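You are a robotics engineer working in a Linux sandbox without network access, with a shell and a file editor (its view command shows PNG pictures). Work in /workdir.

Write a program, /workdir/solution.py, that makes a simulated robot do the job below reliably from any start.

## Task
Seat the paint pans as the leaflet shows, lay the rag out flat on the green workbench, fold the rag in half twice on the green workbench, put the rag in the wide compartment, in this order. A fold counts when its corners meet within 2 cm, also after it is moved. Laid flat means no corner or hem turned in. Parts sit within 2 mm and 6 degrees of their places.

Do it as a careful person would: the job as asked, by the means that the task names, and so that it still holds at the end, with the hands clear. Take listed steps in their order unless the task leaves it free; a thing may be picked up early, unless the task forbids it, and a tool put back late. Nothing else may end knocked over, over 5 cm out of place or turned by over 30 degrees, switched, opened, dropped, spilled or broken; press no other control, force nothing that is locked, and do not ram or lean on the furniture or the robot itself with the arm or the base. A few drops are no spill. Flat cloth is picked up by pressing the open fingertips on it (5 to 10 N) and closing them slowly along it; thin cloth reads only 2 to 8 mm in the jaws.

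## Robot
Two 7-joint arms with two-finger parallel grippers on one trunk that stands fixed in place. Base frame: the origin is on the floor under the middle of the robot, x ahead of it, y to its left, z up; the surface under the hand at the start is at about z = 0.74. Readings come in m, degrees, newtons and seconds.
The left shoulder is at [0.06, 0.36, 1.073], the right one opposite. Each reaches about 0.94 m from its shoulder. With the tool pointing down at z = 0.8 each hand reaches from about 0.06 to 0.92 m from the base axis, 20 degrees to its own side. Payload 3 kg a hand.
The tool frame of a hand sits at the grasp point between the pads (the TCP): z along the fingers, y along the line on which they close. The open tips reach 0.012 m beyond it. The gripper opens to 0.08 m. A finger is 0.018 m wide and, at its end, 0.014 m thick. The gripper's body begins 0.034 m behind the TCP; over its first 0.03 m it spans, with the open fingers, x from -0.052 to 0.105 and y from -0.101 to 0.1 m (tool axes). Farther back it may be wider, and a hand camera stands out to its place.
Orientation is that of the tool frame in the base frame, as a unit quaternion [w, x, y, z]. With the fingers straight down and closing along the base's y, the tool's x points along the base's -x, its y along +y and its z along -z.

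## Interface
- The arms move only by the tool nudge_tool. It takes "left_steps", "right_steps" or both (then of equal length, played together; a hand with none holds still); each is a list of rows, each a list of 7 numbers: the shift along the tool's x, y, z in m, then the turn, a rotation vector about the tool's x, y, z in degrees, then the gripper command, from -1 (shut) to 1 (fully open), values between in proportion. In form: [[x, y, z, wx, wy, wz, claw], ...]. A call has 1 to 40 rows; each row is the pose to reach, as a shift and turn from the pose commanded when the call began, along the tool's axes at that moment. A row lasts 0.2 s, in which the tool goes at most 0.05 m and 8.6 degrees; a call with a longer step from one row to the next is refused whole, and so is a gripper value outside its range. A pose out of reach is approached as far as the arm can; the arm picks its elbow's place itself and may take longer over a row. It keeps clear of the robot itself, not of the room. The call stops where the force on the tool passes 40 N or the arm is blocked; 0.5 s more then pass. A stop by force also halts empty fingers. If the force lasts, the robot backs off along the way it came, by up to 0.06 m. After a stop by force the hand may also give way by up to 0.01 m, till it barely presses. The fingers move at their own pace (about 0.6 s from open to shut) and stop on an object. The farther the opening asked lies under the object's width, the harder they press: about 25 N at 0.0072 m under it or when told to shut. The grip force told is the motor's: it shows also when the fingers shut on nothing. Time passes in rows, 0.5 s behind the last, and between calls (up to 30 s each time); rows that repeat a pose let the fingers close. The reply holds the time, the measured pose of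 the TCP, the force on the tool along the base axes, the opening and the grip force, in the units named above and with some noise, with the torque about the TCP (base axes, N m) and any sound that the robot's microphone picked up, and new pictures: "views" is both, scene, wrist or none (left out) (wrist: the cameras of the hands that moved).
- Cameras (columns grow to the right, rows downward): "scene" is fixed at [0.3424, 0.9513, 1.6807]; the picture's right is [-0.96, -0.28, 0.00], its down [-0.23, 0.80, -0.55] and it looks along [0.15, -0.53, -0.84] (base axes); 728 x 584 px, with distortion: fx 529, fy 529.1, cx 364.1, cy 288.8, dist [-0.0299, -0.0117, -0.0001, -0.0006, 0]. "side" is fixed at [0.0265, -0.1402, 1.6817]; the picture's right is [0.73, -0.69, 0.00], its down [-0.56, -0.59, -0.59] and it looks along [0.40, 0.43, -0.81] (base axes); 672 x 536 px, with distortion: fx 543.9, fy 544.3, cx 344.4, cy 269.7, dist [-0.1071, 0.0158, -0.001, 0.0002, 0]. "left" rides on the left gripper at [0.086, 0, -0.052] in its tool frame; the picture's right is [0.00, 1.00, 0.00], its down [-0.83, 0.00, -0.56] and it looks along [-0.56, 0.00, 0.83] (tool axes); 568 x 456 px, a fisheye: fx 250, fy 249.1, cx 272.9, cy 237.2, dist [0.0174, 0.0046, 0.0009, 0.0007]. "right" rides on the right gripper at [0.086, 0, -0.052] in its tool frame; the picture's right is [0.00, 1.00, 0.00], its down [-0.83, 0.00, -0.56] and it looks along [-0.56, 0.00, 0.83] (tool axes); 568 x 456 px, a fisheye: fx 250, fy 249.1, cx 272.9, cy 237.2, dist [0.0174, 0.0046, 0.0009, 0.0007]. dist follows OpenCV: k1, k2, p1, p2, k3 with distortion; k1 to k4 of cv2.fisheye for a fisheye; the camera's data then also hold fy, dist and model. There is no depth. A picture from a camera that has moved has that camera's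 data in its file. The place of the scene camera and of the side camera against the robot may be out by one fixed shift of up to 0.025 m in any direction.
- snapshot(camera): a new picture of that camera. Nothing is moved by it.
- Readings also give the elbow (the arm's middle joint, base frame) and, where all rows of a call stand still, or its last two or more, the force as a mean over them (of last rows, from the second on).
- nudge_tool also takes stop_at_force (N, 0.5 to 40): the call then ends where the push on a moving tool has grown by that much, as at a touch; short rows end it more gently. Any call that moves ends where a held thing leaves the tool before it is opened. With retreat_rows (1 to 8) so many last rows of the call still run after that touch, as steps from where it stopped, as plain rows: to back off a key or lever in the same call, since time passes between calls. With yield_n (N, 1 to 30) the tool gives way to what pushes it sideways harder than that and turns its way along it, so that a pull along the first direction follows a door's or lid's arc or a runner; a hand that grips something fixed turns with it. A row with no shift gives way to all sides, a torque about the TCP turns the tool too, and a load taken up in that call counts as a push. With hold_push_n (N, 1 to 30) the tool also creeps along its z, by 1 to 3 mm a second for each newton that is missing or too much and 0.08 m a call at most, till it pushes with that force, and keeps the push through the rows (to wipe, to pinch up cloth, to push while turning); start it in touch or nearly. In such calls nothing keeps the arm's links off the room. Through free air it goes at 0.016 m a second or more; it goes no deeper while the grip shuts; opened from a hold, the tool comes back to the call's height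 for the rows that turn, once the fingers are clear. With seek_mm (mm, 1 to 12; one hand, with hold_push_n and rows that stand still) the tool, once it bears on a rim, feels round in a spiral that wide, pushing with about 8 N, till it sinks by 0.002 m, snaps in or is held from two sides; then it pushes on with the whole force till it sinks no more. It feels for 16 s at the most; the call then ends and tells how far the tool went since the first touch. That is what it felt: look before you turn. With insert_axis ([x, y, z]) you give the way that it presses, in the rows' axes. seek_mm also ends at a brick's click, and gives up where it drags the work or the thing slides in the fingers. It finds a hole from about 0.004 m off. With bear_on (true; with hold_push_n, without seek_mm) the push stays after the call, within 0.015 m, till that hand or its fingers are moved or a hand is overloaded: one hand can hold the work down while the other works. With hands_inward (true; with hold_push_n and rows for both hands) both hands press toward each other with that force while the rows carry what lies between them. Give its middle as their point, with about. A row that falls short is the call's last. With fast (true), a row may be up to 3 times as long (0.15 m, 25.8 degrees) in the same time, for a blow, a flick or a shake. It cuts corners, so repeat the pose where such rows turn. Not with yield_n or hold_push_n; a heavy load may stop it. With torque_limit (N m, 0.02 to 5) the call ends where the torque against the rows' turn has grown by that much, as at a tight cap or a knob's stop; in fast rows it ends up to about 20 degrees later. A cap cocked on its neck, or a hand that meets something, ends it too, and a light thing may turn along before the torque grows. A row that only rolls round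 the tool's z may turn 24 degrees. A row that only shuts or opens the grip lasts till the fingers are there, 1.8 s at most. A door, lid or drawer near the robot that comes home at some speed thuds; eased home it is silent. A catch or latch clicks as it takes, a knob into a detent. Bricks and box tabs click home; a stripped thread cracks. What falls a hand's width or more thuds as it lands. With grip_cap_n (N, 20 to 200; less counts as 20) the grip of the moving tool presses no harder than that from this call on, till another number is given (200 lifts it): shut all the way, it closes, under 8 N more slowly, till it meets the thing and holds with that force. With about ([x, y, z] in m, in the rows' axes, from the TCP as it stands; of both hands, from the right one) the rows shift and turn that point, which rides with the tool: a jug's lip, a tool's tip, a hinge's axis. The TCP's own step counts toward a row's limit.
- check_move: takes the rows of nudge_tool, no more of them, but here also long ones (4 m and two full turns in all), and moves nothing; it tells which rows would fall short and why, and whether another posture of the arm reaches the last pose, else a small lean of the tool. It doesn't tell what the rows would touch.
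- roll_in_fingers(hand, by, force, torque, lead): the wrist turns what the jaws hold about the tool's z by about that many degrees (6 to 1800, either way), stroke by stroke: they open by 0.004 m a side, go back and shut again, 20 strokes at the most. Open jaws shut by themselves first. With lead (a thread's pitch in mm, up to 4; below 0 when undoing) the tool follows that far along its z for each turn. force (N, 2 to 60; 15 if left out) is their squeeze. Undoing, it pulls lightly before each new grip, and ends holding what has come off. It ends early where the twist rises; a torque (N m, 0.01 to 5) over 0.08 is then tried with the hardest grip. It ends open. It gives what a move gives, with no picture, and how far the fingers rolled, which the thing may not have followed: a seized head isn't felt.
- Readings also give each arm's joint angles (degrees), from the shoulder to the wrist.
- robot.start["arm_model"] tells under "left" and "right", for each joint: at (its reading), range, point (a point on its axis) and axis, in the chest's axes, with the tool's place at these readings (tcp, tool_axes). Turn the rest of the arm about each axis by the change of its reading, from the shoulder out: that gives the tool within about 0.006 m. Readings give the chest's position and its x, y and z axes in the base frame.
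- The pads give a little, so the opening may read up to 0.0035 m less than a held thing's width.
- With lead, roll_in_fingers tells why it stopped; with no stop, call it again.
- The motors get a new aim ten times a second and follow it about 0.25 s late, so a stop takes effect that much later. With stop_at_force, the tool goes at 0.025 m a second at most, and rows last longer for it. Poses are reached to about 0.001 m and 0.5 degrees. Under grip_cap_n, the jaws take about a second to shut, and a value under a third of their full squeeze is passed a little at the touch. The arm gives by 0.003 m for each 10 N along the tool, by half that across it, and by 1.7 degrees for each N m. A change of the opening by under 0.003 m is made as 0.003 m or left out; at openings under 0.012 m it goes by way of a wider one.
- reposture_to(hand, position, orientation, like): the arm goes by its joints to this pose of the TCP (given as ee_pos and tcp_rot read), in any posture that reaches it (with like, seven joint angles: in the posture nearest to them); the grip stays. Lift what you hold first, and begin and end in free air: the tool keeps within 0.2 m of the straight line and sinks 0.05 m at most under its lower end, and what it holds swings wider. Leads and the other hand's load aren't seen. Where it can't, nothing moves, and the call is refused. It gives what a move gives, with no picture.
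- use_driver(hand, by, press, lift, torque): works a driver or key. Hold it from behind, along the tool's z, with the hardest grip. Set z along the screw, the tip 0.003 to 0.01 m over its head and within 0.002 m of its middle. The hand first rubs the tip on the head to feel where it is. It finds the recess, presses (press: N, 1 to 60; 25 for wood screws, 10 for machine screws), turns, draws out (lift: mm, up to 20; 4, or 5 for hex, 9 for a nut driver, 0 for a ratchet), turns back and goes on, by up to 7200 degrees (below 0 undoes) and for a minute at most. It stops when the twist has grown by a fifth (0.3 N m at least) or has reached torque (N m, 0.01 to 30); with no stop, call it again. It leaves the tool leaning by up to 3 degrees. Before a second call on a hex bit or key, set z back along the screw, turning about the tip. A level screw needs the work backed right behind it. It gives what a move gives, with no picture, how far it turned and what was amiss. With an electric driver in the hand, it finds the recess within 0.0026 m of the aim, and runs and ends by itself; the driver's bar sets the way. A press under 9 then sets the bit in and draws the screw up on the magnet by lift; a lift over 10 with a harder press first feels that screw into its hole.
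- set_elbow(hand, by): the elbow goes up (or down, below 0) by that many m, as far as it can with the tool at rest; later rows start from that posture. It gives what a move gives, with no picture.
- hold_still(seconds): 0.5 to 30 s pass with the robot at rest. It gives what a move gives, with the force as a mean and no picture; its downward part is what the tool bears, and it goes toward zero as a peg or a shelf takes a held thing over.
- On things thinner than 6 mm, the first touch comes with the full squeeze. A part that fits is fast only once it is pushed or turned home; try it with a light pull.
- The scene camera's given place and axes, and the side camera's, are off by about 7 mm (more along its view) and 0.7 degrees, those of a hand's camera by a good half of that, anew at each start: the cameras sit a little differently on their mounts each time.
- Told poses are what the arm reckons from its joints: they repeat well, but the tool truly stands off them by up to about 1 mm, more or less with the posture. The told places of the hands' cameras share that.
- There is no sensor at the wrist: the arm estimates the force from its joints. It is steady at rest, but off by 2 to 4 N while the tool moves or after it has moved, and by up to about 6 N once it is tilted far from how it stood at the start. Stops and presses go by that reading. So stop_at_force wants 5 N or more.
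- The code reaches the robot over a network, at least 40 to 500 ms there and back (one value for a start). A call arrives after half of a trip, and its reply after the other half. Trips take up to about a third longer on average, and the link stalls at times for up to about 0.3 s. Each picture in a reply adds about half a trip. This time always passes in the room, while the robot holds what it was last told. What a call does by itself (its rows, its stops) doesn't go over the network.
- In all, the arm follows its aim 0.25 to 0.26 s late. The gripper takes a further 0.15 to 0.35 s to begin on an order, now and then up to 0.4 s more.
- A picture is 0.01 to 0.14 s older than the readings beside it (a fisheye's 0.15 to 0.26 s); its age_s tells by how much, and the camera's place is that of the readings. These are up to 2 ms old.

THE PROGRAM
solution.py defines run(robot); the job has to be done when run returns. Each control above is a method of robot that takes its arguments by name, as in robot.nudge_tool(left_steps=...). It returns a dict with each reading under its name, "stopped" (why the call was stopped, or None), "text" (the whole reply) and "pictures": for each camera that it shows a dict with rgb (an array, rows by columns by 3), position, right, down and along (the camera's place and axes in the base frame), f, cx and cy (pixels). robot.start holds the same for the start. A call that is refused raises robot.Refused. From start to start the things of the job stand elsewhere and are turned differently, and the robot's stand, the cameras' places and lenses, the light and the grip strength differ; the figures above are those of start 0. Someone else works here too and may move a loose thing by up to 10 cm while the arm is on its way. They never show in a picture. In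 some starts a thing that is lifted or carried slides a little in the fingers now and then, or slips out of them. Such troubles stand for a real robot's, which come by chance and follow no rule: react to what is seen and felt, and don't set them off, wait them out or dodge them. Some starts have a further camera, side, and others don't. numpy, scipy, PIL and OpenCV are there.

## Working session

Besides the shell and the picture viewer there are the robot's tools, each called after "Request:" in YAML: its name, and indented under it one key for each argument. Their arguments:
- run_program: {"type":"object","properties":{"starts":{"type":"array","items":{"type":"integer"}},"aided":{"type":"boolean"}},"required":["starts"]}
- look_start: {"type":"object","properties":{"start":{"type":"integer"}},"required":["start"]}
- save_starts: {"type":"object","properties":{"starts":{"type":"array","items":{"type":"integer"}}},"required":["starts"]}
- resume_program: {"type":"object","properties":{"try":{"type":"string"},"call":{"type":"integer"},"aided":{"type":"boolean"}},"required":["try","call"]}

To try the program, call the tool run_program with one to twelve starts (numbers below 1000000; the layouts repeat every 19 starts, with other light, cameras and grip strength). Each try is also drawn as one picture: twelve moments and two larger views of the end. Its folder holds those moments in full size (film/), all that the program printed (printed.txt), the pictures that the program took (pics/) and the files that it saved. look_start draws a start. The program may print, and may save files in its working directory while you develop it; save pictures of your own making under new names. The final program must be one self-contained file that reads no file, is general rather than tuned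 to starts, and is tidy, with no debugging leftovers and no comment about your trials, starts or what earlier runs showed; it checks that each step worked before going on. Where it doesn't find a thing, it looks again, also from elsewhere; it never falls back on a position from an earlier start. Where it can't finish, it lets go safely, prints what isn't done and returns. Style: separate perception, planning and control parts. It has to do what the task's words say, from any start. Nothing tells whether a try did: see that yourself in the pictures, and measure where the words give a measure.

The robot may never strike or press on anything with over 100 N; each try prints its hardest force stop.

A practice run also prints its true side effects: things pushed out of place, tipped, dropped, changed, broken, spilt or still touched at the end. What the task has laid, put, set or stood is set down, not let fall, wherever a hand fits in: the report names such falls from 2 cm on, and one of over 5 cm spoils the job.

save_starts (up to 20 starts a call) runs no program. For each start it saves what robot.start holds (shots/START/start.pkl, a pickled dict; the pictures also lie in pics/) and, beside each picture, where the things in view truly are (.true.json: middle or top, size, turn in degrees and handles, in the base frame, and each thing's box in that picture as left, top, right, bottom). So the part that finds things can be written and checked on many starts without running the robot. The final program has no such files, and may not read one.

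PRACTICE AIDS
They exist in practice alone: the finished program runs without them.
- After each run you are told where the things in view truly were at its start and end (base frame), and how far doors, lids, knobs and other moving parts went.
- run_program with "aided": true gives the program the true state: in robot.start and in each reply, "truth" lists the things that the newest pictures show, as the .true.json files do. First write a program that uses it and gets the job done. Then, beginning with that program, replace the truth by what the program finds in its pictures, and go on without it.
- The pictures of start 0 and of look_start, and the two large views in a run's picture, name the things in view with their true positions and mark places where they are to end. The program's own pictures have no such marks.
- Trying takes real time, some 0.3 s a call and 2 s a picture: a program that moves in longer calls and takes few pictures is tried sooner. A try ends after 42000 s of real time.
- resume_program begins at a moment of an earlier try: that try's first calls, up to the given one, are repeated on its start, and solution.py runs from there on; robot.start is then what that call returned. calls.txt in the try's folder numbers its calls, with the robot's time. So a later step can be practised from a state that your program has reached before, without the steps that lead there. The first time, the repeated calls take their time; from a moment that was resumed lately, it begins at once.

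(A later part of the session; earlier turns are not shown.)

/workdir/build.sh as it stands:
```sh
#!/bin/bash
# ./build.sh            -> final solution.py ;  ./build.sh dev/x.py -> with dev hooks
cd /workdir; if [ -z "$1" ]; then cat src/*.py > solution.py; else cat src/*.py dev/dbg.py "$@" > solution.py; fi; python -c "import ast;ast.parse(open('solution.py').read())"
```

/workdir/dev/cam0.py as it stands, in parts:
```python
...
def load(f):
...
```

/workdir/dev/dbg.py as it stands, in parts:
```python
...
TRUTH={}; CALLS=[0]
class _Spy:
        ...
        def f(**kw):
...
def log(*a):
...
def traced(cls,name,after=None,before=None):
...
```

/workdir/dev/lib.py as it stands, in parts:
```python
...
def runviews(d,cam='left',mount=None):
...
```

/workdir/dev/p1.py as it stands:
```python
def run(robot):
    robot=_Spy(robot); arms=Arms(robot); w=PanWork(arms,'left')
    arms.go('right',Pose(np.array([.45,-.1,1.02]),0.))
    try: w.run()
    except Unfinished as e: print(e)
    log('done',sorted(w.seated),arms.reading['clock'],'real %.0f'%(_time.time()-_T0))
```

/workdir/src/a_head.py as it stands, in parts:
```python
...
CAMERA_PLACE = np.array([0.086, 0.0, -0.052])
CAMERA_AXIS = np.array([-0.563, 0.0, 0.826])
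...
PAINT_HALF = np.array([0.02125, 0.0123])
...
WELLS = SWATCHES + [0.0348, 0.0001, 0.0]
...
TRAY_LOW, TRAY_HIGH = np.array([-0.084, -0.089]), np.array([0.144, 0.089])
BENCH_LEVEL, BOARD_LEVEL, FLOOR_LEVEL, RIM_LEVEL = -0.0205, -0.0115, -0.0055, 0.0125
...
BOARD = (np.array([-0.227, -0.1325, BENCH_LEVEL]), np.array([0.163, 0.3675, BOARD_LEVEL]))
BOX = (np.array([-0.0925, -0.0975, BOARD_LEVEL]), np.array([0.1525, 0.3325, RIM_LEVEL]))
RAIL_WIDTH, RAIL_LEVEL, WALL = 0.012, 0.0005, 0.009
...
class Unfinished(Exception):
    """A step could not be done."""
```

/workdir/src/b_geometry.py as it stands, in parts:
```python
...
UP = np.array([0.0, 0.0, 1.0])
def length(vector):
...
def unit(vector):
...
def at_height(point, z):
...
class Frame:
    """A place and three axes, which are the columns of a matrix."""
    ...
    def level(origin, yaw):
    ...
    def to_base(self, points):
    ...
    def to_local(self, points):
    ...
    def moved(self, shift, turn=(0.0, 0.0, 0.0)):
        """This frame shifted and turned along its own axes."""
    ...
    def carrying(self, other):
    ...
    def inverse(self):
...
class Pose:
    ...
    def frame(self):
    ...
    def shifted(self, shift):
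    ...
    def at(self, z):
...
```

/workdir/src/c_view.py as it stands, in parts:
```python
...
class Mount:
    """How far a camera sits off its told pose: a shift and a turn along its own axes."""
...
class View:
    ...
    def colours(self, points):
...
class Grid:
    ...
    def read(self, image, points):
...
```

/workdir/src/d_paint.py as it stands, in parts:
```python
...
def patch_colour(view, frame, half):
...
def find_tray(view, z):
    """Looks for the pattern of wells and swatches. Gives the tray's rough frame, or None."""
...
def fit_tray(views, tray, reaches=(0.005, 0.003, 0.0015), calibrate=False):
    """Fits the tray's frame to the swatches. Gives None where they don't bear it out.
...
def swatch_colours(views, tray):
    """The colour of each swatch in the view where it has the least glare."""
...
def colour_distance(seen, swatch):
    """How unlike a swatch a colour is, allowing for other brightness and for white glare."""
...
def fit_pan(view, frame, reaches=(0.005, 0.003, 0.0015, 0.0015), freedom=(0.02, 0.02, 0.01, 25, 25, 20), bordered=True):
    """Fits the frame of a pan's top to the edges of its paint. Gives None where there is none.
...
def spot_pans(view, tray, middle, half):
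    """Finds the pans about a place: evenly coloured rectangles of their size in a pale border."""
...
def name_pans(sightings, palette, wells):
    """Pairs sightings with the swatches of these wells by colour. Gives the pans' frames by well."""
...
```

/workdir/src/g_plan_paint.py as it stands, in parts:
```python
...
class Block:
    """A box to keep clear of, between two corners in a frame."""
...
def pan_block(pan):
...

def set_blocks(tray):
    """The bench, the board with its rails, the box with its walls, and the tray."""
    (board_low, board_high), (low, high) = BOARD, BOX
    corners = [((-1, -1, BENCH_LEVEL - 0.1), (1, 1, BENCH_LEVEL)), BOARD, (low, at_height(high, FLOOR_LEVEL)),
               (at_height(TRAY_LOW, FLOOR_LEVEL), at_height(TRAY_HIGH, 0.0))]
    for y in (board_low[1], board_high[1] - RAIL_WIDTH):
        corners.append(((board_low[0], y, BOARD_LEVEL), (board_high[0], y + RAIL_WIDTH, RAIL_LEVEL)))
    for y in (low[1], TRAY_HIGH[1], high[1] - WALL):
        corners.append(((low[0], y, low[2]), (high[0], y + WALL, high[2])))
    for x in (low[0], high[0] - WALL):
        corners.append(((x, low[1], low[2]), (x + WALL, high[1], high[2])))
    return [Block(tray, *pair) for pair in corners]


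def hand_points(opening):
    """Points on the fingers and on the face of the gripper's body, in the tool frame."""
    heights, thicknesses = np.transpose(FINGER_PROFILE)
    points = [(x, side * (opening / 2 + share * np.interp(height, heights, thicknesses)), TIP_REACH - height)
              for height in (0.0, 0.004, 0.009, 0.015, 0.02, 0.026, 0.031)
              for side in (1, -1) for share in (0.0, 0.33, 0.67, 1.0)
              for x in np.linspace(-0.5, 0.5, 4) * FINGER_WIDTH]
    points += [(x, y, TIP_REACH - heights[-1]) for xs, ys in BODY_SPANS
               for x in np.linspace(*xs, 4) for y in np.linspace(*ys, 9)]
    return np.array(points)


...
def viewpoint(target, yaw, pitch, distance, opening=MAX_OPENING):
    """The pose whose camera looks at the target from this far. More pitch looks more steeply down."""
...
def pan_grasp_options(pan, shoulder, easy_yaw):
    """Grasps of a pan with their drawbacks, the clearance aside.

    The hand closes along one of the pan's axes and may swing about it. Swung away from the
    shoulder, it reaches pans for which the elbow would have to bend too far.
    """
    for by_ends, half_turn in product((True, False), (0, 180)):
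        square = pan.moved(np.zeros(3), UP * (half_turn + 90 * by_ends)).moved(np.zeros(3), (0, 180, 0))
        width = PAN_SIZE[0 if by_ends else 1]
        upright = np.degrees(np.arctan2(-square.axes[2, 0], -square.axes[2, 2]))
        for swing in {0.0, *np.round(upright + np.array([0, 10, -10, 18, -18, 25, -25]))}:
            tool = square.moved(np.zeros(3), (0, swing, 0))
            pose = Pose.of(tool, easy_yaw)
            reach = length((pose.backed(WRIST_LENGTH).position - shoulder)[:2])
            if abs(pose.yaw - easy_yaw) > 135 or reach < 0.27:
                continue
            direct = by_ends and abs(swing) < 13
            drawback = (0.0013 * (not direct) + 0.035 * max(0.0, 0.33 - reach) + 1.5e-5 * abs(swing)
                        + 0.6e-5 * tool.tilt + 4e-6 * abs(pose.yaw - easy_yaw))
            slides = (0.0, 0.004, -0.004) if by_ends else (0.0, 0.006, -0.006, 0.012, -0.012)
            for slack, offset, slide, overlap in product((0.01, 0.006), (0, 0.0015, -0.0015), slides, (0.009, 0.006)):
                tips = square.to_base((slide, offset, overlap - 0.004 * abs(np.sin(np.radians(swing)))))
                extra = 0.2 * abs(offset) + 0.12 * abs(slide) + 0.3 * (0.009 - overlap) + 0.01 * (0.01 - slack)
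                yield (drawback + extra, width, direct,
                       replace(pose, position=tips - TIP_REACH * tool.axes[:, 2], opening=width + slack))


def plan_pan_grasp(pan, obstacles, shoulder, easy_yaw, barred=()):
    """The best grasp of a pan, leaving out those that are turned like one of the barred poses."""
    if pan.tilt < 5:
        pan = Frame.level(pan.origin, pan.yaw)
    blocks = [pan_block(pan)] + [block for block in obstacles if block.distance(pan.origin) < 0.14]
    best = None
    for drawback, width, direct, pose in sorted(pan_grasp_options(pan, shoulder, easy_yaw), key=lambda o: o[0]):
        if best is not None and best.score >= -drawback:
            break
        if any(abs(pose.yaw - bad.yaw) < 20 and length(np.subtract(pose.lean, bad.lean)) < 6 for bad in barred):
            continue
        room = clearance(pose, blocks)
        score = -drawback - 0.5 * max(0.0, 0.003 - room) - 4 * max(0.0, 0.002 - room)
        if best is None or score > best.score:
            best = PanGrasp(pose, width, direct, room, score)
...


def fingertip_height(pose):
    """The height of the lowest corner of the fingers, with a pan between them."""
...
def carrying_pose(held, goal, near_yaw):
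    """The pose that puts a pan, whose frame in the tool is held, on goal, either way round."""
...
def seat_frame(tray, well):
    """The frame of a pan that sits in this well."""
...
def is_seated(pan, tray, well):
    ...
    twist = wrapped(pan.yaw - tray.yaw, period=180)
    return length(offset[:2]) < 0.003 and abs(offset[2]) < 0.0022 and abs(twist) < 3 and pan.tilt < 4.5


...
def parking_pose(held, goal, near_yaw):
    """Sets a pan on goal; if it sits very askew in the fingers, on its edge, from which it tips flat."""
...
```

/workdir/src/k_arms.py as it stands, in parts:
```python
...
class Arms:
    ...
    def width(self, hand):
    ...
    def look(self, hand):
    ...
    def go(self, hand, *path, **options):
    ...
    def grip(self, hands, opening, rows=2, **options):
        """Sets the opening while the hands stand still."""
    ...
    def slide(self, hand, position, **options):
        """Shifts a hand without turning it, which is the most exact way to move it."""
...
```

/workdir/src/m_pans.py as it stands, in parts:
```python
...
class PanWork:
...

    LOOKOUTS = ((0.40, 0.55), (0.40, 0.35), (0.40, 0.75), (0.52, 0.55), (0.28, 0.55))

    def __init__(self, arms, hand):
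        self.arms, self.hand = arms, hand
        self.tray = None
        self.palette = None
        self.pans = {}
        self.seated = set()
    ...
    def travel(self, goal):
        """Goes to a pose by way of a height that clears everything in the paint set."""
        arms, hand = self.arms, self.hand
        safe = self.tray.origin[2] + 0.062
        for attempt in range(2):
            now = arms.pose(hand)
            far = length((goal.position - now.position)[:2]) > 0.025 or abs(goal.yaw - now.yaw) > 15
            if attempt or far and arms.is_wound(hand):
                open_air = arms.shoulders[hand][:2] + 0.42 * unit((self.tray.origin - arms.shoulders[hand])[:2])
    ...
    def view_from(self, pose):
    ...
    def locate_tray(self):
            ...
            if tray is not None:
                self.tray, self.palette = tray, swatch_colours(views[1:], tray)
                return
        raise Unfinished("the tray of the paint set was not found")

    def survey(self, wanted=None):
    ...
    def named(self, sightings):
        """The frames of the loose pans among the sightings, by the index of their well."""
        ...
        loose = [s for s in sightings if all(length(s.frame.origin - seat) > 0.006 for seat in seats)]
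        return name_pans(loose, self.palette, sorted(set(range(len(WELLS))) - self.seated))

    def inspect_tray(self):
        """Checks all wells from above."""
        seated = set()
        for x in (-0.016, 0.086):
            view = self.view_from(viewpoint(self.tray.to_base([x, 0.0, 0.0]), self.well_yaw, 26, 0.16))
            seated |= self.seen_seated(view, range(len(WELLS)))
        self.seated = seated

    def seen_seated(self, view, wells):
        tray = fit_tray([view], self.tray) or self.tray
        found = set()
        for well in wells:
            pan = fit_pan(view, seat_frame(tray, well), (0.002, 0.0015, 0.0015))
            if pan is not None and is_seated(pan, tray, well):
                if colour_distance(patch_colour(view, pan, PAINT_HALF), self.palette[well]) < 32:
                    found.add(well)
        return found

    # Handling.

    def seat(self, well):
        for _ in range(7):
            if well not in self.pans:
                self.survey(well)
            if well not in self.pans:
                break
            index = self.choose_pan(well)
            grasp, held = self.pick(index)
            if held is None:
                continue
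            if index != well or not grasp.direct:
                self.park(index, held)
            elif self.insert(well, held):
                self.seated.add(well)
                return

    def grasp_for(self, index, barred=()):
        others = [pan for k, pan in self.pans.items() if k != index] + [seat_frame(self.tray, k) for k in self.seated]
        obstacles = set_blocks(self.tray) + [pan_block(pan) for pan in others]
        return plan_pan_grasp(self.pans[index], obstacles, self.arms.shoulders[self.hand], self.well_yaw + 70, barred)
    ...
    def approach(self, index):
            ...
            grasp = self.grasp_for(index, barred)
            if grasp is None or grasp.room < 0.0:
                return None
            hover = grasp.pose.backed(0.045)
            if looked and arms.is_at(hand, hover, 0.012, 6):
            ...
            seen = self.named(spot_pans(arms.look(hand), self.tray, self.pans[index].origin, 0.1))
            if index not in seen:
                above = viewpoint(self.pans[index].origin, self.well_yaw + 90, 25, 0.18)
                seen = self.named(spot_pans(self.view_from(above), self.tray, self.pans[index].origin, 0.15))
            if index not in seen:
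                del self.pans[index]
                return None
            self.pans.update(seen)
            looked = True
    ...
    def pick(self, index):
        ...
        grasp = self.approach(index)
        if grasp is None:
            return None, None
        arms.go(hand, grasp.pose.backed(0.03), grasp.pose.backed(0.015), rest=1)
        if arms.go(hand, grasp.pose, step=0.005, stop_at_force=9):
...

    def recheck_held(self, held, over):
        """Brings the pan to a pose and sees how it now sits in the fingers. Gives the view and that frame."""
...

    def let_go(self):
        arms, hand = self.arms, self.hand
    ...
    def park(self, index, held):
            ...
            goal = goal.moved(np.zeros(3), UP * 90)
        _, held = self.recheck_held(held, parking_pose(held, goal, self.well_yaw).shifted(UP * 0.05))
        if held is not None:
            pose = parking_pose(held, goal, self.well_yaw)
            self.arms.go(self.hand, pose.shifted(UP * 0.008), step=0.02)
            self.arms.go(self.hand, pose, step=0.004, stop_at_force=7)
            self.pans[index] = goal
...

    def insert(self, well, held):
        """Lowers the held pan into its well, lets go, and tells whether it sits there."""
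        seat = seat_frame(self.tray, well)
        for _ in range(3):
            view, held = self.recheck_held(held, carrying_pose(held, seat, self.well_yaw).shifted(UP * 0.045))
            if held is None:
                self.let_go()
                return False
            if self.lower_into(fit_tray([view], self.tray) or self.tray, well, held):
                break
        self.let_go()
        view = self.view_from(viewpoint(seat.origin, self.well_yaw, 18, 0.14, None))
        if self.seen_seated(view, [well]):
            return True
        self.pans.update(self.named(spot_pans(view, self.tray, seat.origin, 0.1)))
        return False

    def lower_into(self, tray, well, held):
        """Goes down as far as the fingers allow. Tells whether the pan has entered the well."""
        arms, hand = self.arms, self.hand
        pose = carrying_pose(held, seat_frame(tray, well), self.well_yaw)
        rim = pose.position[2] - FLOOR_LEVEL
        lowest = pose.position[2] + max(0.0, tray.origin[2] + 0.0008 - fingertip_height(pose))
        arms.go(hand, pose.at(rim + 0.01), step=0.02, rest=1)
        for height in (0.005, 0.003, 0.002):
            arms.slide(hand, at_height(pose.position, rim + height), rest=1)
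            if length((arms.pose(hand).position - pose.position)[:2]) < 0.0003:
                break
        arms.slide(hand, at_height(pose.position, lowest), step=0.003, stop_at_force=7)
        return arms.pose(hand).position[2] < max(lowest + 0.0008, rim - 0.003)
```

```bash
cd /workdir; cat > /tmp/t.py <<'E'
exec(open('/workdir/dev/lib.py').read())
m=Mount(); m.error=np.array([-4.04e-3,-2.55e-3,2.5e-3,.08,0,-.1])
V={v.name[:3]:v for v in runviews('23:1',mount=m)}
cam=Frame(CAMERA_PLACE,np.array([[0,1,0],np.cross(unit(CAMERA_AXIS),[0,1,0]),unit(CAMERA_AXIS)]).T)
H={'031':(-.22,3.28),'066':(.22,2.58),'087':(.75,2.84),'112':(1.53,3.91),'131':(.34,3.44),'156':(-.77,3.49),'175':(.15,3.3),'192':(-2.19,3.45),'218':(0,3.3),'235':(0,3.3)}
import matplotlib; matplotlib.use('Agg'); import matplotlib.pyplot as P
fig,ax=P.subplots(4,5,figsize=(16,10))
for i,(n,(x,z)) in enumerate(H.items()):
    v=V[n]; tool=v.told.carrying(cam.inverse())
    pan=Frame.level(tool.to_base([x*1e-3,0.0004,z*1e-3]),0.18)
    o=np.linspace(.017,.028,100)
    for s,c in ((1,'r'),(-1,'b')):
        for y in (-.009,-.003,.003,.009):
            pts=np.array([[s*a,y,0] for a in o])[None]
            ax[i//5,i%5].plot(o*1e3,v.colours(pan.to_base(pts))[0]@[.3,.59,.11],c,lw=.7)
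    ax[i//5,i%5].set_title(n); ax[i//5,i%5].grid()
    o=np.linspace(.006,.022,100)
    for s,c in ((1,'r'),(-1,'b')):
        for y in (-.012,0,.012):
            pts=np.array([[y,s*a,0] for a in o])[None]
            ax[2+i//5,i%5].plot(o*1e3,v.colours(pan.to_base(pts))[0]@[.3,.59,.11],c,lw=.7)
    ax[2+i//5,i%5].grid()
P.tight_layout(); P.savefig('v/a.png',dpi=80)
E
python /tmp/t.py
```

```text
Traceback (most recent call last):
  File "/tmp/t.py", line 6, in <module>
    import matplotlib; matplotlib.use('Agg'); import matplotlib.pyplot as P
    ^^^^^^^^^^^^^^^^^
ModuleNotFoundError: No module named 'matplotlib'
```

```bash
cd /workdir; cat > /tmp/t.py <<'E'
exec(open('/workdir/dev/lib.py').read())
m=Mount(); m.error=np.array([-4.04e-3,-2.55e-3,2.5e-3,.08,0,-.1])
V={v.name[:3]:v for v in runviews('23:1',mount=m)}
cam=Frame(CAMERA_PLACE,np.array([[0,1,0],np.cross(unit(CAMERA_AXIS),[0,1,0]),unit(CAMERA_AXIS)]).T)
H={'031':(-.22,3.28),'066':(.22,2.58),'087':(.75,2.84),'112':(1.53,3.91),'131':(.34,3.44),'156':(-.77,3.49),'175':(.15,3.3),'192':(-2.19,3.45),'218':(0,3.3),'235':(0,3.3)}
for i,(n,(x,z)) in enumerate(H.items()):
    v=V[n]; tool=v.told.carrying(cam.inverse())
    pan=Frame.level(tool.to_base([x*1e-3,0.0004,z*1e-3]),0.18)
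    o=np.linspace(.019,.027,161); out=[]
    for s in (1,-1):
        for y in (-.011,-.006,0,.006):
            pts=np.array([[s*a,y,0] for a in o])[None]
            l=v.colours(pan.to_base(pts))[0]@[.3,.59,.11]
            g=ndimage.gaussian_filter1d(l,5,order=1,mode='nearest')
            out.append('%.2f/%.2f(%2.0f)'%(o[g.argmax()]*1e3,o[g.argmin()]*1e3,-g.min()*8))
    print(n,*out)
E
python /tmp/t.py
```

```text
031 20.95/23.75(19) 20.90/22.20(23) 20.95/22.30(29) 21.05/22.25(34) 21.45/23.90(20) 21.50/22.75(32) 23.80/22.80(21) 24.20/20.85(22)
066 20.85/23.30(23) 21.05/22.10(28) 21.20/22.30(27) 21.20/22.20(32) 21.55/23.50(25) 21.55/22.85(33) 23.50/20.80(26) 23.70/20.90(34)
087 20.95/22.30(19) 21.05/22.30(22) 21.20/22.45(31) 21.25/22.45(39) 26.55/23.65(21) 24.00/22.75(31) 24.45/22.80(24) 24.05/20.90(34)
112 21.00/23.20(36) 21.05/22.05(18) 21.00/22.20(17) 21.10/21.95(56) 21.30/23.40(29) 23.90/22.60(23) 24.25/22.45(16) 23.35/20.80(21)
131 22.35/24.20(42) 21.00/22.15(17) 21.15/22.30(31) 21.10/22.15(37) 22.75/23.70(46) 24.10/22.55(26) 23.75/22.75(19) 24.30/22.90(24)
156 21.10/23.90(20) 21.05/22.45(24) 21.20/22.45(28) 21.20/22.35(31) 21.30/23.95(21) 21.40/22.85(24) 23.80/22.85(16) 24.35/23.10(14)
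175 20.90/23.75(14) 20.80/22.15(20) 20.95/22.20(25) 21.10/22.20(35) 21.30/23.90(23) 21.30/22.80(17) 24.35/22.90(16) 24.25/22.90(14)
192 22.00/23.50(39) 22.20/23.30(45) 20.90/22.15(19) 20.95/21.95(21) 21.10/22.65(14) 26.20/22.75(12) 23.80/22.50( 8) 24.75/22.55( 8)
218 22.40/23.95(49) 20.90/22.15(15) 21.25/22.35(23) 21.30/22.35(33) 23.00/23.90(62) 24.25/22.80(20) 23.65/22.75(16) 24.15/22.90(17)
235 20.75/22.95(54) 20.75/22.30(21) 20.90/22.05(16) 20.90/21.80(33) 25.60/23.05(39) 21.20/22.95(13) 21.40/22.95(13) 21.40/22.65(11)
```

```bash
cd /workdir; python - <<'E'
s=open('src/g_plan_paint.py').read()
a=s.index('def set_blocks'); b=s.index('def hand_points')
s=s[:a]+'''def set_blocks(tray, board):
    """The bench, the board with its rails, the box with its walls, and the tray."""
    (board_low, board_high), (low, high) = BOARD, BOX
    fixed = [((-1, -1, BENCH_LEVEL - 0.1), (1, 1, BENCH_LEVEL)), BOARD]
    for y in (board_low[1], board_high[1] - RAIL_WIDTH):
        fixed.append(((board_low[0], y, BOARD_LEVEL), (board_high[0], y + RAIL_WIDTH, RAIL_LEVEL)))
    loose = [(low, at_height(high, FLOOR_LEVEL)), (at_height(TRAY_LOW, FLOOR_LEVEL), at_height(TRAY_HIGH, 0.0))]
    for y in (low[1], TRAY_HIGH[1], high[1] - WALL):
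        loose.append(((low[0], y, low[2]), (high[0], y + WALL, high[2])))
    for x in (low[0], high[0] - WALL):
        loose.append(((x, low[1], low[2]), (x + WALL, high[1], high[2])))
    return [Block(board, *pair) for pair in fixed] + [Block(tray, *pair) for pair in loose]


'''+s[b:]
s=s.replace("slides, (0.009, 0.006)):","slides, (0.008, 0.0055)):").replace("0.3 * (0.009 - overlap)","0.3 * (0.008 - overlap)")
s=s.replace('''    if pan.tilt < 5:
        pan = Frame.level(pan.origin, pan.yaw)
    blocks = [pan_block(pan)] +''','''    blocks = [pan_block(pan)] +''')
s=s.replace('''def plan_pan_grasp(''','''def settled(pan):
    """A pan's frame without the small tilts that are noise, or that the jaws take out."""
    if pan.tilt < 5.5:
        return Frame.level(pan.origin, pan.yaw)
    rise = np.degrees(np.arcsin(pan.axes[2, 0]))
    return pan.moved(np.zeros(3), (0, rise, 0)) if abs(rise) < 11 else pan


def plan_pan_grasp(''')
s=s.replace("return length(offset[:2]) < 0.003 and abs(offset[2]) < 0.0022 and abs(twist) < 3 and pan.tilt < 4.5","return length(offset[:2]) < 0.0025 and offset[2] < 0.0016 and abs(twist) < 3 and pan.tilt < 6.5")
open('src/g_plan_paint.py','w').write(s)

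s=open('src/m_pans.py').read()
s=s.replace('''        self.tray = None
        self.palette''','''        self.tray = None
        self.board = None
        self.palette''')
s=s.replace('''    LOOKOUTS = ((0.40, 0.55), (0.40, 0.35), (0.40, 0.75), (0.52, 0.55), (0.28, 0.55))
''','''    LOOKOUTS = ((0.40, 0.55), (0.40, 0.35), (0.40, 0.75), (0.52, 0.55), (0.28, 0.55))
    FINGERTIP_GAP = 0.0022
''')
s=s.replace('''        safe = self.tray.origin[2] + 0.062
        for attempt in range(2):
            now = arms.pose(hand)
''','''        for attempt in range(2):
            now = arms.pose(hand)
            safe = self.tray.origin[2] + 0.042 + 0.0005 * max(length(now.lean), length(goal.lean))
''')
s=s.replace('''                self.tray, self.palette = tray, swatch_colours(views[1:], tray)
                return
        raise Unfinished("the tray of the paint set was not found")
''','''                self.tray, self.board, self.palette = tray, tray, swatch_colours(views[1:], tray)
                return
        raise Unfinished("the tray of the paint set was not found")

    def track_tray(self, view):
        """Follows the box, which stands loose on its board. Tells whether this view bore it out."""
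        tray = fit_tray([view], self.tray)
        if tray is not None:
            self.tray = tray
            return True
        for turn, distance in ((90, 0.22), (0, 0.3), (140, 0.3)):
            view = self.view_from(viewpoint(self.tray.origin, self.well_yaw + turn, 18, distance, None))
            rough = find_tray(view, self.tray.origin[2])
            tray = None if rough is None else fit_tray([view], rough, (0.006, 0.005, 0.003, 0.0015))
            if tray is not None:
                self.tray = tray
                return False
        raise Unfinished("the tray of the paint set was lost from sight")
''')
s=s.replace('''        return name_pans(loose, self.palette, sorted(set(range(len(WELLS))) - self.seated))
''','''        pans = name_pans(loose, self.palette, sorted(set(range(len(WELLS))) - self.seated))
        return {well: settled(pan) for well, pan in pans.items()}
''')
a=s.index('    def inspect_tray'); b=s.index('    # Handling.')
s=s[:a]+'''    def inspect_tray(self):
        """Checks all wells from above, and from close by those that leave a doubt."""
        seated = set()
        for x in (-0.016, 0.086):
            view = self.view_from(viewpoint(self.tray.to_base([x, 0.0, 0.0]), self.well_yaw, 26, 0.16))
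            if self.track_tray(view):
                seated |= {well for well in range(len(WELLS)) if self.shows_seated(view, well)}
        self.seated = seated | {well for well in sorted(self.seated - seated) if self.inspect_well(well)}

    def inspect_well(self, well):
        """Tells whether the right pan sits in a well; notes where the pans about it lie if not."""
        for turn, pitch, distance in ((0, 18, 0.14), (90, 22, 0.16), (0, 28, 0.17)):
            seat = seat_frame(self.tray, well).origin
            view = self.view_from(viewpoint(seat, self.well_yaw + turn, pitch, distance, None))
            if not self.track_tray(view):
                continue
            if self.shows_seated(view, well):
                return True
            self.seated.discard(well)
            seen = self.named(spot_pans(view, self.tray, seat, 0.1))
            self.pans.update(seen)
            if well in seen and seen[well].origin[2] > seat[2] + 0.002:
                break
        return False

    def shows_seated(self, view, well):
        pan = fit_pan(view, seat_frame(self.tray, well), (0.002, 0.0015, 0.0015))
        return (pan is not None and is_seated(pan, self.tray, well)
                and colour_distance(patch_colour(view, pan, PAINT_HALF), self.palette[well]) < 32)

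'''+s[b:]
s=s.replace('''                self.seated.add(well)
                return
''','''                self.seated.add(well)
                self.pans.pop(well, None)
                return
''')
s=s.replace("obstacles = set_blocks(self.tray) +","obstacles = set_blocks(self.tray, self.board) +")
s=s.replace('''            if grasp is None or grasp.room < 0.0:
                return None
''','''            if grasp is None:
                break
''')
s=s.replace('''            if index not in seen:
                del self.pans[index]
                return None
            self.pans.update(seen)
            looked = True
        return None
''','''            if index not in seen:
                break
            self.pans.update(seen)
            looked = True
        del self.pans[index]
        return None
''')
a=s.index('    def recheck_held'); b=s.index('    def let_go')
s=s[:a]+'''    def carry(self, goal):
        """Brings the held pan to a pose. Tells whether it is still between the fingers."""
        self.travel(goal)
        return self.arms.width(self.hand) > 0.01

'''+s[b:]
s=s.replace('''        _, held = self.recheck_held(held, parking_pose(held, goal, self.well_yaw).shifted(UP * 0.05))
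        if held is not None:
            pose = parking_pose(held, goal, self.well_yaw)
''','''        pose = parking_pose(held, goal, self.well_yaw)
        if self.carry(pose.shifted(UP * 0.03)):
''')
a=s.index('    def insert')
s=s[:a]+'''    def insert(self, well, held):
        """Lowers the held pan into its well, lets go, and tells whether it sits there."""
        for _ in range(4):
            if not self.carry(carrying_pose(held, seat_frame(self.tray, well), self.well_yaw).shifted(UP * 0.04)):
                break
            if self.track_tray(self.arms.look(self.hand)) and self.lower_into(well, held):
                break
        self.let_go()
        return self.inspect_well(well)

    def lower_into(self, well, held):
        """Goes down as far as the fingers allow. Tells whether the pan has entered the well."""
        arms, hand = self.arms, self.hand
        pose = carrying_pose(held, seat_frame(self.tray, well), self.well_yaw)
        rim = pose.position[2] - FLOOR_LEVEL
        lowest = pose.position[2] + max(0.0005, self.tray.origin[2] + self.FINGERTIP_GAP - fingertip_height(pose))
        arms.go(hand, pose.at(rim + 0.01), step=0.02, rest=1)
        for height in (0.005, 0.003, 0.002):
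            arms.slide(hand, at_height(pose.position, rim + height), rest=1)
            if length((arms.pose(hand).position - pose.position)[:2]) < 0.0003:
                break
        arms.slide(hand, at_height(pose.position, lowest), step=0.003, stop_at_force=7)
        if arms.pose(hand).position[2] > max(lowest + 0.0008, rim - 0.0022):
            arms.grip([hand], 0.0, hold_push_n=5, seek_mm=3)
            entered = arms.pose(hand).position[2] < rim - 0.0022
            arms.slide(hand, at_height(arms.pose(hand).position, max(lowest, arms.pose(hand).position[2] + 0.001)))
            return entered
        return True
'''
open('src/m_pans.py','w').write(s)
E
cat > dev/hooks_pan.py <<'E'
def _short(p): return f"{np.round(p.position*1e3).astype(int)} yaw {p.yaw:.0f} lean {np.round(p.lean)}"
_ERR=[]
def _sl(s,r,hand,pos): _ERR.append(np.round((s.pose(hand).position-pos)*1e3,1).tolist())
traced(Arms,'slide',_sl)
def _lb(s,well,held):
    t=TRUTH.get(NAMES[well]+' paint pan')
    if t: s._d=(s.arms.pose('left').frame.carrying(held).to_base([0,0,-.007])-t['centre'])*1e3,t.get('size'),t.get('turn')
    else: s._d=''
def _li(s,r,*a):
    txt=s.arms.robot.rep['text']
    log('  lower',r,_ERR[-2:],'n',len(_ERR),'held-true',s._d); _ERR.clear()
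traced(PanWork,'lower_into',_li,_lb)
def _gr(s,r,*a):
    tx=s.robot.rep['text']
    if 'felt' in tx or 'spiral' in tx or 'first touch' in tx: log('   SEEK',[l for l in tx.split('\n') if 'touch' in l or 'felt' in l][:2])
traced(Arms,'grip',_gr)
def _ss(s,r,view,k):
    p=fit_pan(view,seat_frame(s.tray,k),(.002,.0015,.0015))
    if not r or k not in s.seated: log('  seated',NAMES[k],r,None if p is None else f"{seat_frame(s.tray,k).to_local(p.origin)*1e3} tilt {p.tilt:.1f}",'box',(s.tray.origin-s.board.origin)*1e3)
traced(PanWork,'shows_seated',_ss)
def _ap(s,g,k):
    t=TRUTH.get(NAMES[k]+' paint pan'); f=s.pans.get(k)
    log('pick',NAMES[k],None if g is None else f"{_short(g.pose)} w{g.width*1e3:.0f} d {g.direct} room {g.room*1e3:.1f}", '' if f is None or t is None else (f.to_base([0,0,-.007])-t['centre'])*1e3,'' if f is None else 'tilt %.0f'%f.tilt,'t',s.arms.reading['clock'])
traced(PanWork,'approach',_ap)
traced(PanWork,'pick',lambda s,r,k: r[1] is None and log('  MISS',NAMES[k],s.arms.width('left')))
traced(PanWork,'carry',lambda s,r,k: r or log('  LOST',s.arms.width('left')))
traced(PanWork,'track_tray',lambda s,r,k: r or log('  TRAY REFOUND',(s.tray.origin-s.board.origin)*1e3))
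traced(PanWork,'survey',lambda s,r,*a: log('survey',a,sorted(s.pans)))
traced(PanWork,'locate_tray',lambda s,r: log('tray',s.tray.origin*1e3,round(s.tray.yaw,2),s.arms.mounts['left'].error*[1e3,1e3,1e3,1,1,1]))
traced(Arms,'unwind',lambda s,r,h,p: log('UNWIND',h,s.reading[h+'_joint angles']))
traced(PanWork,'travel',lambda s,r,g: r or log('TRAVEL FAILED',_short(g)))
E
./build.sh dev/hooks_pan.py dev/p1.py; python -c "import pickle;d=pickle.load(open('shots/1/start.pkl','rb'));print(d['text'][:300])"; python -c "
import json;print(json.load(open('shots/1/pics/000_left.true.json'))['things'][:2])"
```

```text
clock: 0.0
left_ee_pos: [0.3664, 0.5629, 1.0463]
left_tcp_rot: [-0.001, 0.0, 1.0, 0.0]
left_ft_force: [0.0, 0.0, 0.0]
left_ft_torque: [0.0, 0.0, 0.0]
left_gripper_width: 0.08
left_grip_force: 0.0
left_joint angles: [-32.8, -30.6, -0.7, 152.6, -0.5, 58.0, -33.1]
left_elbow: [-0.0161, 0.3119, 1.387]
r
[{'name': 'yellow paint pan', 'centre': [0.408, 0.63, 0.756], 'size': [0.028, 0.046, 0.014], 'yaw': 1.0, 'tilt': 0, 'foot_top_z': [0.749, 0.763], 'box': [306, 170, 340, 191]}, {'name': 'orange paint pan', 'centre': [0.33, 0.54, 0.756], 'size': [0.028, 0.046, 0.014], 'yaw': 36.0, 'tilt': 0, 'foot_top_z': [0.749, 0.763], 'box': [238, 108, 279, 145]}]
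```

Request:
run_program:
  starts: [3,8,9,18,2,14]
  aided: true

```text
start 3: the program ran to its end; ended at 397 s after 230 calls; force stops 0; side effects: none; picture: runs/024_start3/film.png
truly, at the start (base frame, m): yellow paint pan middle [0.358, 0.63, 0.756], turned 1.0 degrees; orange paint pan middle [0.261, 0.528, 0.754], turned 137.0 degrees; red paint pan middle [0.358, 0.466, 0.756], turned 0.0 degrees; pink paint pan middle [0.258, 0.408, 0.751], turned -179.0 degrees; purple paint pan middle [0.279, 0.675, 0.756], turned 11.0 degrees; blue paint pan middle [0.319, 0.38, 0.756], turned -174.0 degrees; teal paint pan middle [0.346, 0.535, 0.756], turned 19.0 degrees; green paint pan middle [0.295, 0.466, 0.756], turned -1.0 degrees; brown paint pan middle [0.284, 0.591, 0.756], turned 123.0 degrees; black paint pan middle [0.37, 0.746, 0.756], turned -3.0 degrees; rag middle [0.409, 0.065, 0.765], its own corners [[0.459, 0.087, 0.744], [0.407, 0.179, 0.741], [0.473, 0.113, 0.772], [0.418, -0.047, 0.741]], 20% lying open; green workbench top [0.657, 0.518, 0.74], turned 90.0 degrees; wide compartment top [0.527, 0.641, 0.755], turned 90.0 degrees; paint board middle [0.465, 0.548, 0.75], turned -90.0 degrees; sketch box middle [0.527, 0.548, 0.761], turned -90.0 degrees; blue t-shirt middle [0.715, -0.329, 0.735], its own corners (two of the hem, then the upper outer ends) [[0.72, -0.248, 0.702], [0.738, -0.324, 0.701], [0.617, -0.345, 0.701], [0.788, -0.268, 0.703]], the middle of its top edge [0.662, -0.421, 0.702], 17% lying open
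truly, at the end (base frame, m): yellow paint pan middle [0.589, 0.499, 0.762], turned -91.0 degrees; orange paint pan middle [0.59, 0.466, 0.762], turned -91.0 degrees; red paint pan middle [0.589, 0.431, 0.762], turned -91.0 degrees; pink paint pan middle [0.588, 0.397, 0.762], turned 89.0 degrees; purple paint pan middle [0.588, 0.363, 0.762], turned -91.0 degrees; blue paint pan middle [0.488, 0.501, 0.762], turned 89.0 degrees; teal paint pan middle [0.487, 0.468, 0.762], turned -91.0 degrees; green paint pan middle [0.487, 0.433, 0.762], turned -91.0 degrees; brown paint pan middle [0.486, 0.399, 0.762], turned 89.0 degrees; black paint pan middle [0.485, 0.365, 0.762], turned -91.0 degrees; rag middle [0.409, 0.065, 0.765], its own corners [[0.459, 0.087, 0.744], [0.407, 0.179, 0.741], [0.473, 0.113, 0.772], [0.418, -0.047, 0.741]], 20% lying open; green workbench top [0.657, 0.518, 0.74], turned 90.0 degrees; wide compartment top [0.536, 0.643, 0.755], turned 89.0 degrees; sketch box middle [0.535, 0.549, 0.761], turned -91.0 degrees; paint leaflet middle [0.794, 0.433, 0.873], turned -87.0 degrees; paint board middle [0.465, 0.548, 0.75], turned -90.0 degrees

start 8: the program ran to its end; ended at 654 s after 395 calls; force stops 0; side effects: none; picture: runs/024_start8/film.png
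truly, at the start (base frame, m): yellow paint pan middle [0.36, 0.608, 0.756], turned 86.0 degrees; orange paint pan middle [0.295, 0.498, 0.756], turned 3.0 degrees; red paint pan middle [0.358, 0.416, 0.756], turned 0.0 degrees; pink paint pan middle [0.295, 0.334, 0.756], turned 2.0 degrees; purple paint pan middle [0.261, 0.642, 0.754], turned 108.0 degrees; blue paint pan middle [0.358, 0.334, 0.756], turned 3.0 degrees; teal paint pan middle [0.362, 0.481, 0.756], turned 106.0 degrees; green paint pan middle [0.273, 0.419, 0.756], turned 75.0 degrees; brown paint pan middle [0.272, 0.567, 0.756], turned -100.0 degrees; black paint pan middle [0.294, 0.709, 0.756], turned -126.0 degrees; rag middle [0.52, -0.003, 0.766], its own corners [[0.584, 0.018, 0.749], [0.508, 0.092, 0.75], [0.579, 0.038, 0.804], [0.539, -0.109, 0.741]], 20% lying open; green workbench top [0.657, 0.468, 0.74], turned 90.0 degrees; wide compartment top [0.527, 0.591, 0.755], turned 90.0 degrees
truly, at the end (base frame, m): yellow paint pan middle [0.584, 0.449, 0.762], turned 90.0 degrees; orange paint pan middle [0.583, 0.415, 0.762], turned -90.0 degrees; red paint pan middle [0.583, 0.382, 0.762], turned -90.0 degrees; pink paint pan middle [0.584, 0.347, 0.762], turned -90.0 degrees; purple paint pan middle [0.583, 0.312, 0.762], turned 90.0 degrees; blue paint pan middle [0.481, 0.449, 0.762], turned -90.0 degrees; teal paint pan middle [0.48, 0.415, 0.762], turned 90.0 degrees; green paint pan middle [0.481, 0.381, 0.762], turned -90.0 degrees; brown paint pan middle [0.255, 0.563, 0.753], turned -63.0 degrees; black paint pan middle [0.482, 0.312, 0.762], turned 90.0 degrees; rag middle [0.52, -0.003, 0.766], its own corners [[0.584, 0.018, 0.749], [0.508, 0.092, 0.75], [0.579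, 0.038, 0.804], [0.539, -0.109, 0.741]], 20% lying open; green workbench top [0.657, 0.468, 0.74], turned 90.0 degrees; wide compartment top [0.527, 0.592, 0.755], turned 90.0 degrees; sketch box middle [0.527, 0.498, 0.761], turned -90.0 degrees; paint board middle [0.465, 0.498, 0.75], turned -90.0 degrees; paint leaflet middle [0.797, 0.423, 0.873], turned -95.0 degrees
1 of the pans are not seated

start 9: the program ran to its end; ended at 393 s after 211 calls; force stops 0; side effects: none; picture: runs/024_start9/film.png
truly, at the start (base frame, m): yellow paint pan middle [0.358, 0.68, 0.756], turned 1.0 degrees; orange paint pan middle [0.351, 0.761, 0.756], turned -89.0 degrees; red paint pan middle [0.358, 0.516, 0.756], turned 0.0 degrees; pink paint pan middle [0.295, 0.434, 0.756], turned 2.0 degrees; purple paint pan middle [0.261, 0.806, 0.753], turned -17.0 degrees; blue paint pan middle [0.358, 0.434, 0.756], turned 3.0 degrees; teal paint pan middle [0.343, 0.617, 0.756], turned -92.0 degrees; green paint pan middle [0.294, 0.5, 0.756], turned 37.0 degrees; brown paint pan middle [0.295, 0.68, 0.756], turned 0.0 degrees; black paint pan middle [0.358, 0.817, 0.756], turned -84.0 degrees; rag middle [0.504, 0.161, 0.765], its own corners [[0.563, 0.161, 0.755], [0.488, 0.246, 0.756], [0.531, 0.177, 0.814], [0.497, 0.041, 0.741]], 22% lying open; green workbench top [0.657, 0.568, 0.74], turned 90.0 degrees; wide compartment top [0.527, 0.691, 0.755], turned 90.0 degrees
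truly, at the end (base frame, m): yellow paint pan middle [0.583, 0.547, 0.762], turned -90.0 degrees; orange paint pan middle [0.582, 0.513, 0.762], turned -90.0 degrees; red paint pan middle [0.583, 0.479, 0.762], turned -90.0 degrees; pink paint pan middle [0.583, 0.445, 0.762], turned 90.0 degrees; purple paint pan middle [0.584, 0.412, 0.762], turned -90.0 degrees; blue paint pan middle [0.482, 0.547, 0.762], turned -90.0 degrees; teal paint pan middle [0.481, 0.513, 0.762], turned -90.0 degrees; green paint pan middle [0.481, 0.479, 0.762], turned -90.0 degrees; brown paint pan middle [0.481, 0.445, 0.762], turned -90.0 degrees; black paint pan middle [0.481, 0.412, 0.762], turned -90.0 degrees; rag middle [0.504, 0.161, 0.765], its own corners [[0.563, 0.161, 0.755], [0.488, 0.246, 0.756], [0.531, 0.177, 0.814], [0.497, 0.041, 0.741]], 22% lying open; green workbench top [0.657, 0.568, 0.74], turned 90.0 degrees; wide compartment top [0.527, 0.69, 0.755], turned 90.0 degrees; sketch box middle [0.527, 0.597, 0.761], turned -90.0 degrees; paint board middle [0.465, 0.598, 0.75], turned -90.0 degrees; paint leaflet middle [0.805, 0.569, 0.873], turned -91.0 degrees

start 18: the program ran to its end; ended at 354 s after 216 calls; force stops 0; side effects: none; picture: runs/024_start18/film.png
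truly, at the start (base frame, m): yellow paint pan middle [0.358, 0.68, 0.756], turned 1.0 degrees; orange paint pan middle [0.295, 0.598, 0.756], turned 3.0 degrees; red paint pan middle [0.358, 0.516, 0.756], turned 0.0 degrees; pink paint pan middle [0.295, 0.434, 0.756], turned 2.0 degrees; purple paint pan middle [0.261, 0.807, 0.753], turned -10.0 degrees; blue paint pan middle [0.358, 0.434, 0.756], turned 3.0 degrees; teal paint pan middle [0.358, 0.598, 0.756], turned -3.0 degrees; green paint pan middle [0.291, 0.53, 0.756], turned 87.0 degrees; brown paint pan middle [0.303, 0.707, 0.756], turned -21.0 degrees; black paint pan middle [0.331, 0.807, 0.756], turned 47.0 degrees; rag middle [0.442, 0.09, 0.762], its own corners [[0.488, 0.096, 0.741], [0.459, 0.203, 0.749], [0.449, 0.103, 0.786], [0.429, -0.042, 0.741]], 26% lying open; green workbench top [0.657, 0.568, 0.74], turned 90.0 degrees; wide compartment top [0.527, 0.692, 0.755], turned 90.0 degrees
truly, at the end (base frame, m): yellow paint pan middle [0.582, 0.552, 0.762], turned -90.0 degrees; orange paint pan middle [0.582, 0.519, 0.762], turned -90.0 degrees; red paint pan middle [0.582, 0.484, 0.762], turned -90.0 degrees; pink paint pan middle [0.581, 0.45, 0.762], turned -90.0 degrees; purple paint pan middle [0.581, 0.416, 0.762], turned -90.0 degrees; blue paint pan middle [0.48, 0.553, 0.762], turned -90.0 degrees; teal paint pan middle [0.48, 0.518, 0.762], turned -90.0 degrees; green paint pan middle [0.48, 0.484, 0.762], turned 90.0 degrees; brown paint pan middle [0.479, 0.45, 0.762], turned -90.0 degrees; black paint pan middle [0.479, 0.417, 0.762], turned -90.0 degrees; rag middle [0.442, 0.09, 0.762], its own corners [[0.488, 0.096, 0.741], [0.459, 0.203, 0.749], [0.449, 0.103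, 0.786], [0.429, -0.042, 0.741]], 26% lying open; green workbench top [0.657, 0.568, 0.74], turned 90.0 degrees; wide compartment top [0.526, 0.695, 0.755], turned 90.0 degrees; sketch box middle [0.526, 0.601, 0.761], turned -90.0 degrees; paint board middle [0.465, 0.598, 0.75], turned -90.0 degrees; paint leaflet middle [0.785, 0.545, 0.873], turned -89.0 degrees

start 2: the program ran to its end; ended at 407 s after 227 calls; force stops 0; side effects: none; picture: runs/024_start2/film.png
truly, at the start (base frame, m): yellow paint pan middle [0.408, 0.63, 0.756], turned 1.0 degrees; orange paint pan middle [0.317, 0.537, 0.755], turned -81.0 degrees; red paint pan middle [0.415, 0.492, 0.756], turned 101.0 degrees; pink paint pan middle [0.312, 0.392, 0.754], turned -71.0 degrees; purple paint pan middle [0.308, 0.742, 0.753], turned -102.0 degrees; blue paint pan middle [0.408, 0.384, 0.756], turned 3.0 degrees; teal paint pan middle [0.408, 0.548, 0.756], turned -3.0 degrees; green paint pan middle [0.323, 0.456, 0.756], turned 42.0 degrees; brown paint pan middle [0.321, 0.612, 0.756], turned -33.0 degrees; black paint pan middle [0.408, 0.712, 0.756], turned -2.0 degrees; rag middle [0.469, 0.021, 0.766], its own corners [[0.504, 0.051, 0.754], [0.444, 0.113, 0.758], [0.506, 0.076, 0.799], [0.457, -0.073, 0.741]], 20% lying open; green workbench top [0.707, 0.518, 0.74], turned 90.0 degrees; wide compartment top [0.577, 0.641, 0.755], turned 90.0 degrees; paint board middle [0.515, 0.548, 0.75], turned -90.0 degrees; sketch box middle [0.577, 0.548, 0.761], turned -90.0 degrees
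truly, at the end (base frame, m): yellow paint pan middle [0.632, 0.499, 0.762], turned -91.0 degrees; orange paint pan middle [0.632, 0.465, 0.762], turned 90.0 degrees; red paint pan middle [0.632, 0.43, 0.762], turned -90.0 degrees; pink paint pan middle [0.632, 0.396, 0.762], turned 90.0 degrees; purple paint pan middle [0.632, 0.362, 0.762], turned -90.0 degrees; blue paint pan middle [0.53, 0.498, 0.762], turned -90.0 degrees; teal paint pan middle [0.531, 0.464, 0.762], turned -90.0 degrees; green paint pan middle [0.53, 0.431, 0.762], turned -90.0 degrees; brown paint pan middle [0.531, 0.397, 0.762], turned -90.0 degrees; black paint pan middle [0.53, 0.363, 0.762], turned -89.0 degrees; rag middle [0.469, 0.021, 0.766], its own corners [[0.504, 0.051, 0.754], [0.444, 0.113, 0.758], [0.506, 0.076, 0.799], [0.457, -0.073, 0.741]], 20% lying open; green workbench top [0.707, 0.518, 0.74], turned 90.0 degrees; wide compartment top [0.577, 0.641, 0.755], turned 90.0 degrees; sketch box middle [0.577, 0.548, 0.761], turned -90.0 degrees; paint board middle [0.515, 0.548, 0.75], turned -90.0 degrees; paint leaflet middle [0.846, 0.477, 0.873], turned -92.0 degrees

start 14: the program ran to its end; ended at 386 s after 226 calls; force stops 0; side effects: none; picture: runs/024_start14/film.png
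truly, at the start (base frame, m): yellow paint pan middle [0.351, 0.71, 0.756], turned 91.0 degrees; orange paint pan middle [0.293, 0.787, 0.756], turned -102.0 degrees; red paint pan middle [0.358, 0.577, 0.756], turned 90.0 degrees; pink paint pan middle [0.295, 0.484, 0.756], turned 2.0 degrees; purple paint pan middle [0.259, 0.86, 0.753], turned 108.0 degrees; blue paint pan middle [0.358, 0.484, 0.756], turned 3.0 degrees; teal paint pan middle [0.358, 0.648, 0.756], turned -3.0 degrees; green paint pan middle [0.258, 0.567, 0.753], turned 57.0 degrees; brown paint pan middle [0.295, 0.73, 0.756], turned 0.0 degrees; black paint pan middle [0.368, 0.83, 0.756], turned 96.0 degrees; rag middle [0.469, 0.101, 0.763], its own corners [[0.512, 0.124, 0.741], [0.423, 0.209, 0.752], [0.482, 0.105, 0.788], [0.483, -0.026, 0.741]], 25% lying open; green workbench top [0.657, 0.618, 0.74], turned 90.0 degrees; wide compartment top [0.527, 0.742, 0.755], turned 90.0 degrees; paint board middle [0.465, 0.648, 0.75], turned -90.0 degrees; sketch box middle [0.527, 0.648, 0.761], turned -90.0 degrees
truly, at the end (base frame, m): yellow paint pan middle [0.588, 0.597, 0.762], turned -89.0 degrees; orange paint pan middle [0.589, 0.564, 0.762], turned -89.0 degrees; red paint pan middle [0.589, 0.53, 0.762], turned 91.0 degrees; pink paint pan middle [0.59, 0.497, 0.762], turned -89.0 degrees; purple paint pan middle [0.591, 0.462, 0.762], turned 91.0 degrees; blue paint pan middle [0.487, 0.597, 0.762], turned -89.0 degrees; teal paint pan middle [0.487, 0.562, 0.762], turned -89.0 degrees; green paint pan middle [0.488, 0.528, 0.762], turned -89.0 degrees; brown paint pan middle [0.488, 0.493, 0.762], turned -89.0 degrees; black paint pan middle [0.489, 0.46, 0.762],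 turned -89.0 degrees; rag middle [0.469, 0.101, 0.763], its own corners [[0.512, 0.124, 0.741], [0.423, 0.209, 0.752], [0.482, 0.105, 0.788], [0.483, -0.026, 0.741]], 25% lying open; green workbench top [0.657, 0.618, 0.74], turned 90.0 degrees; wide compartment top [0.529, 0.739, 0.755], turned 91.0 degrees; sketch box middle [0.531, 0.646, 0.761], turned -89.0 degrees; paint board middle [0.465, 0.648, 0.75], turned -90.0 degrees; paint leaflet middle [0.798, 0.593, 0.873], turned -89.0 degrees
```

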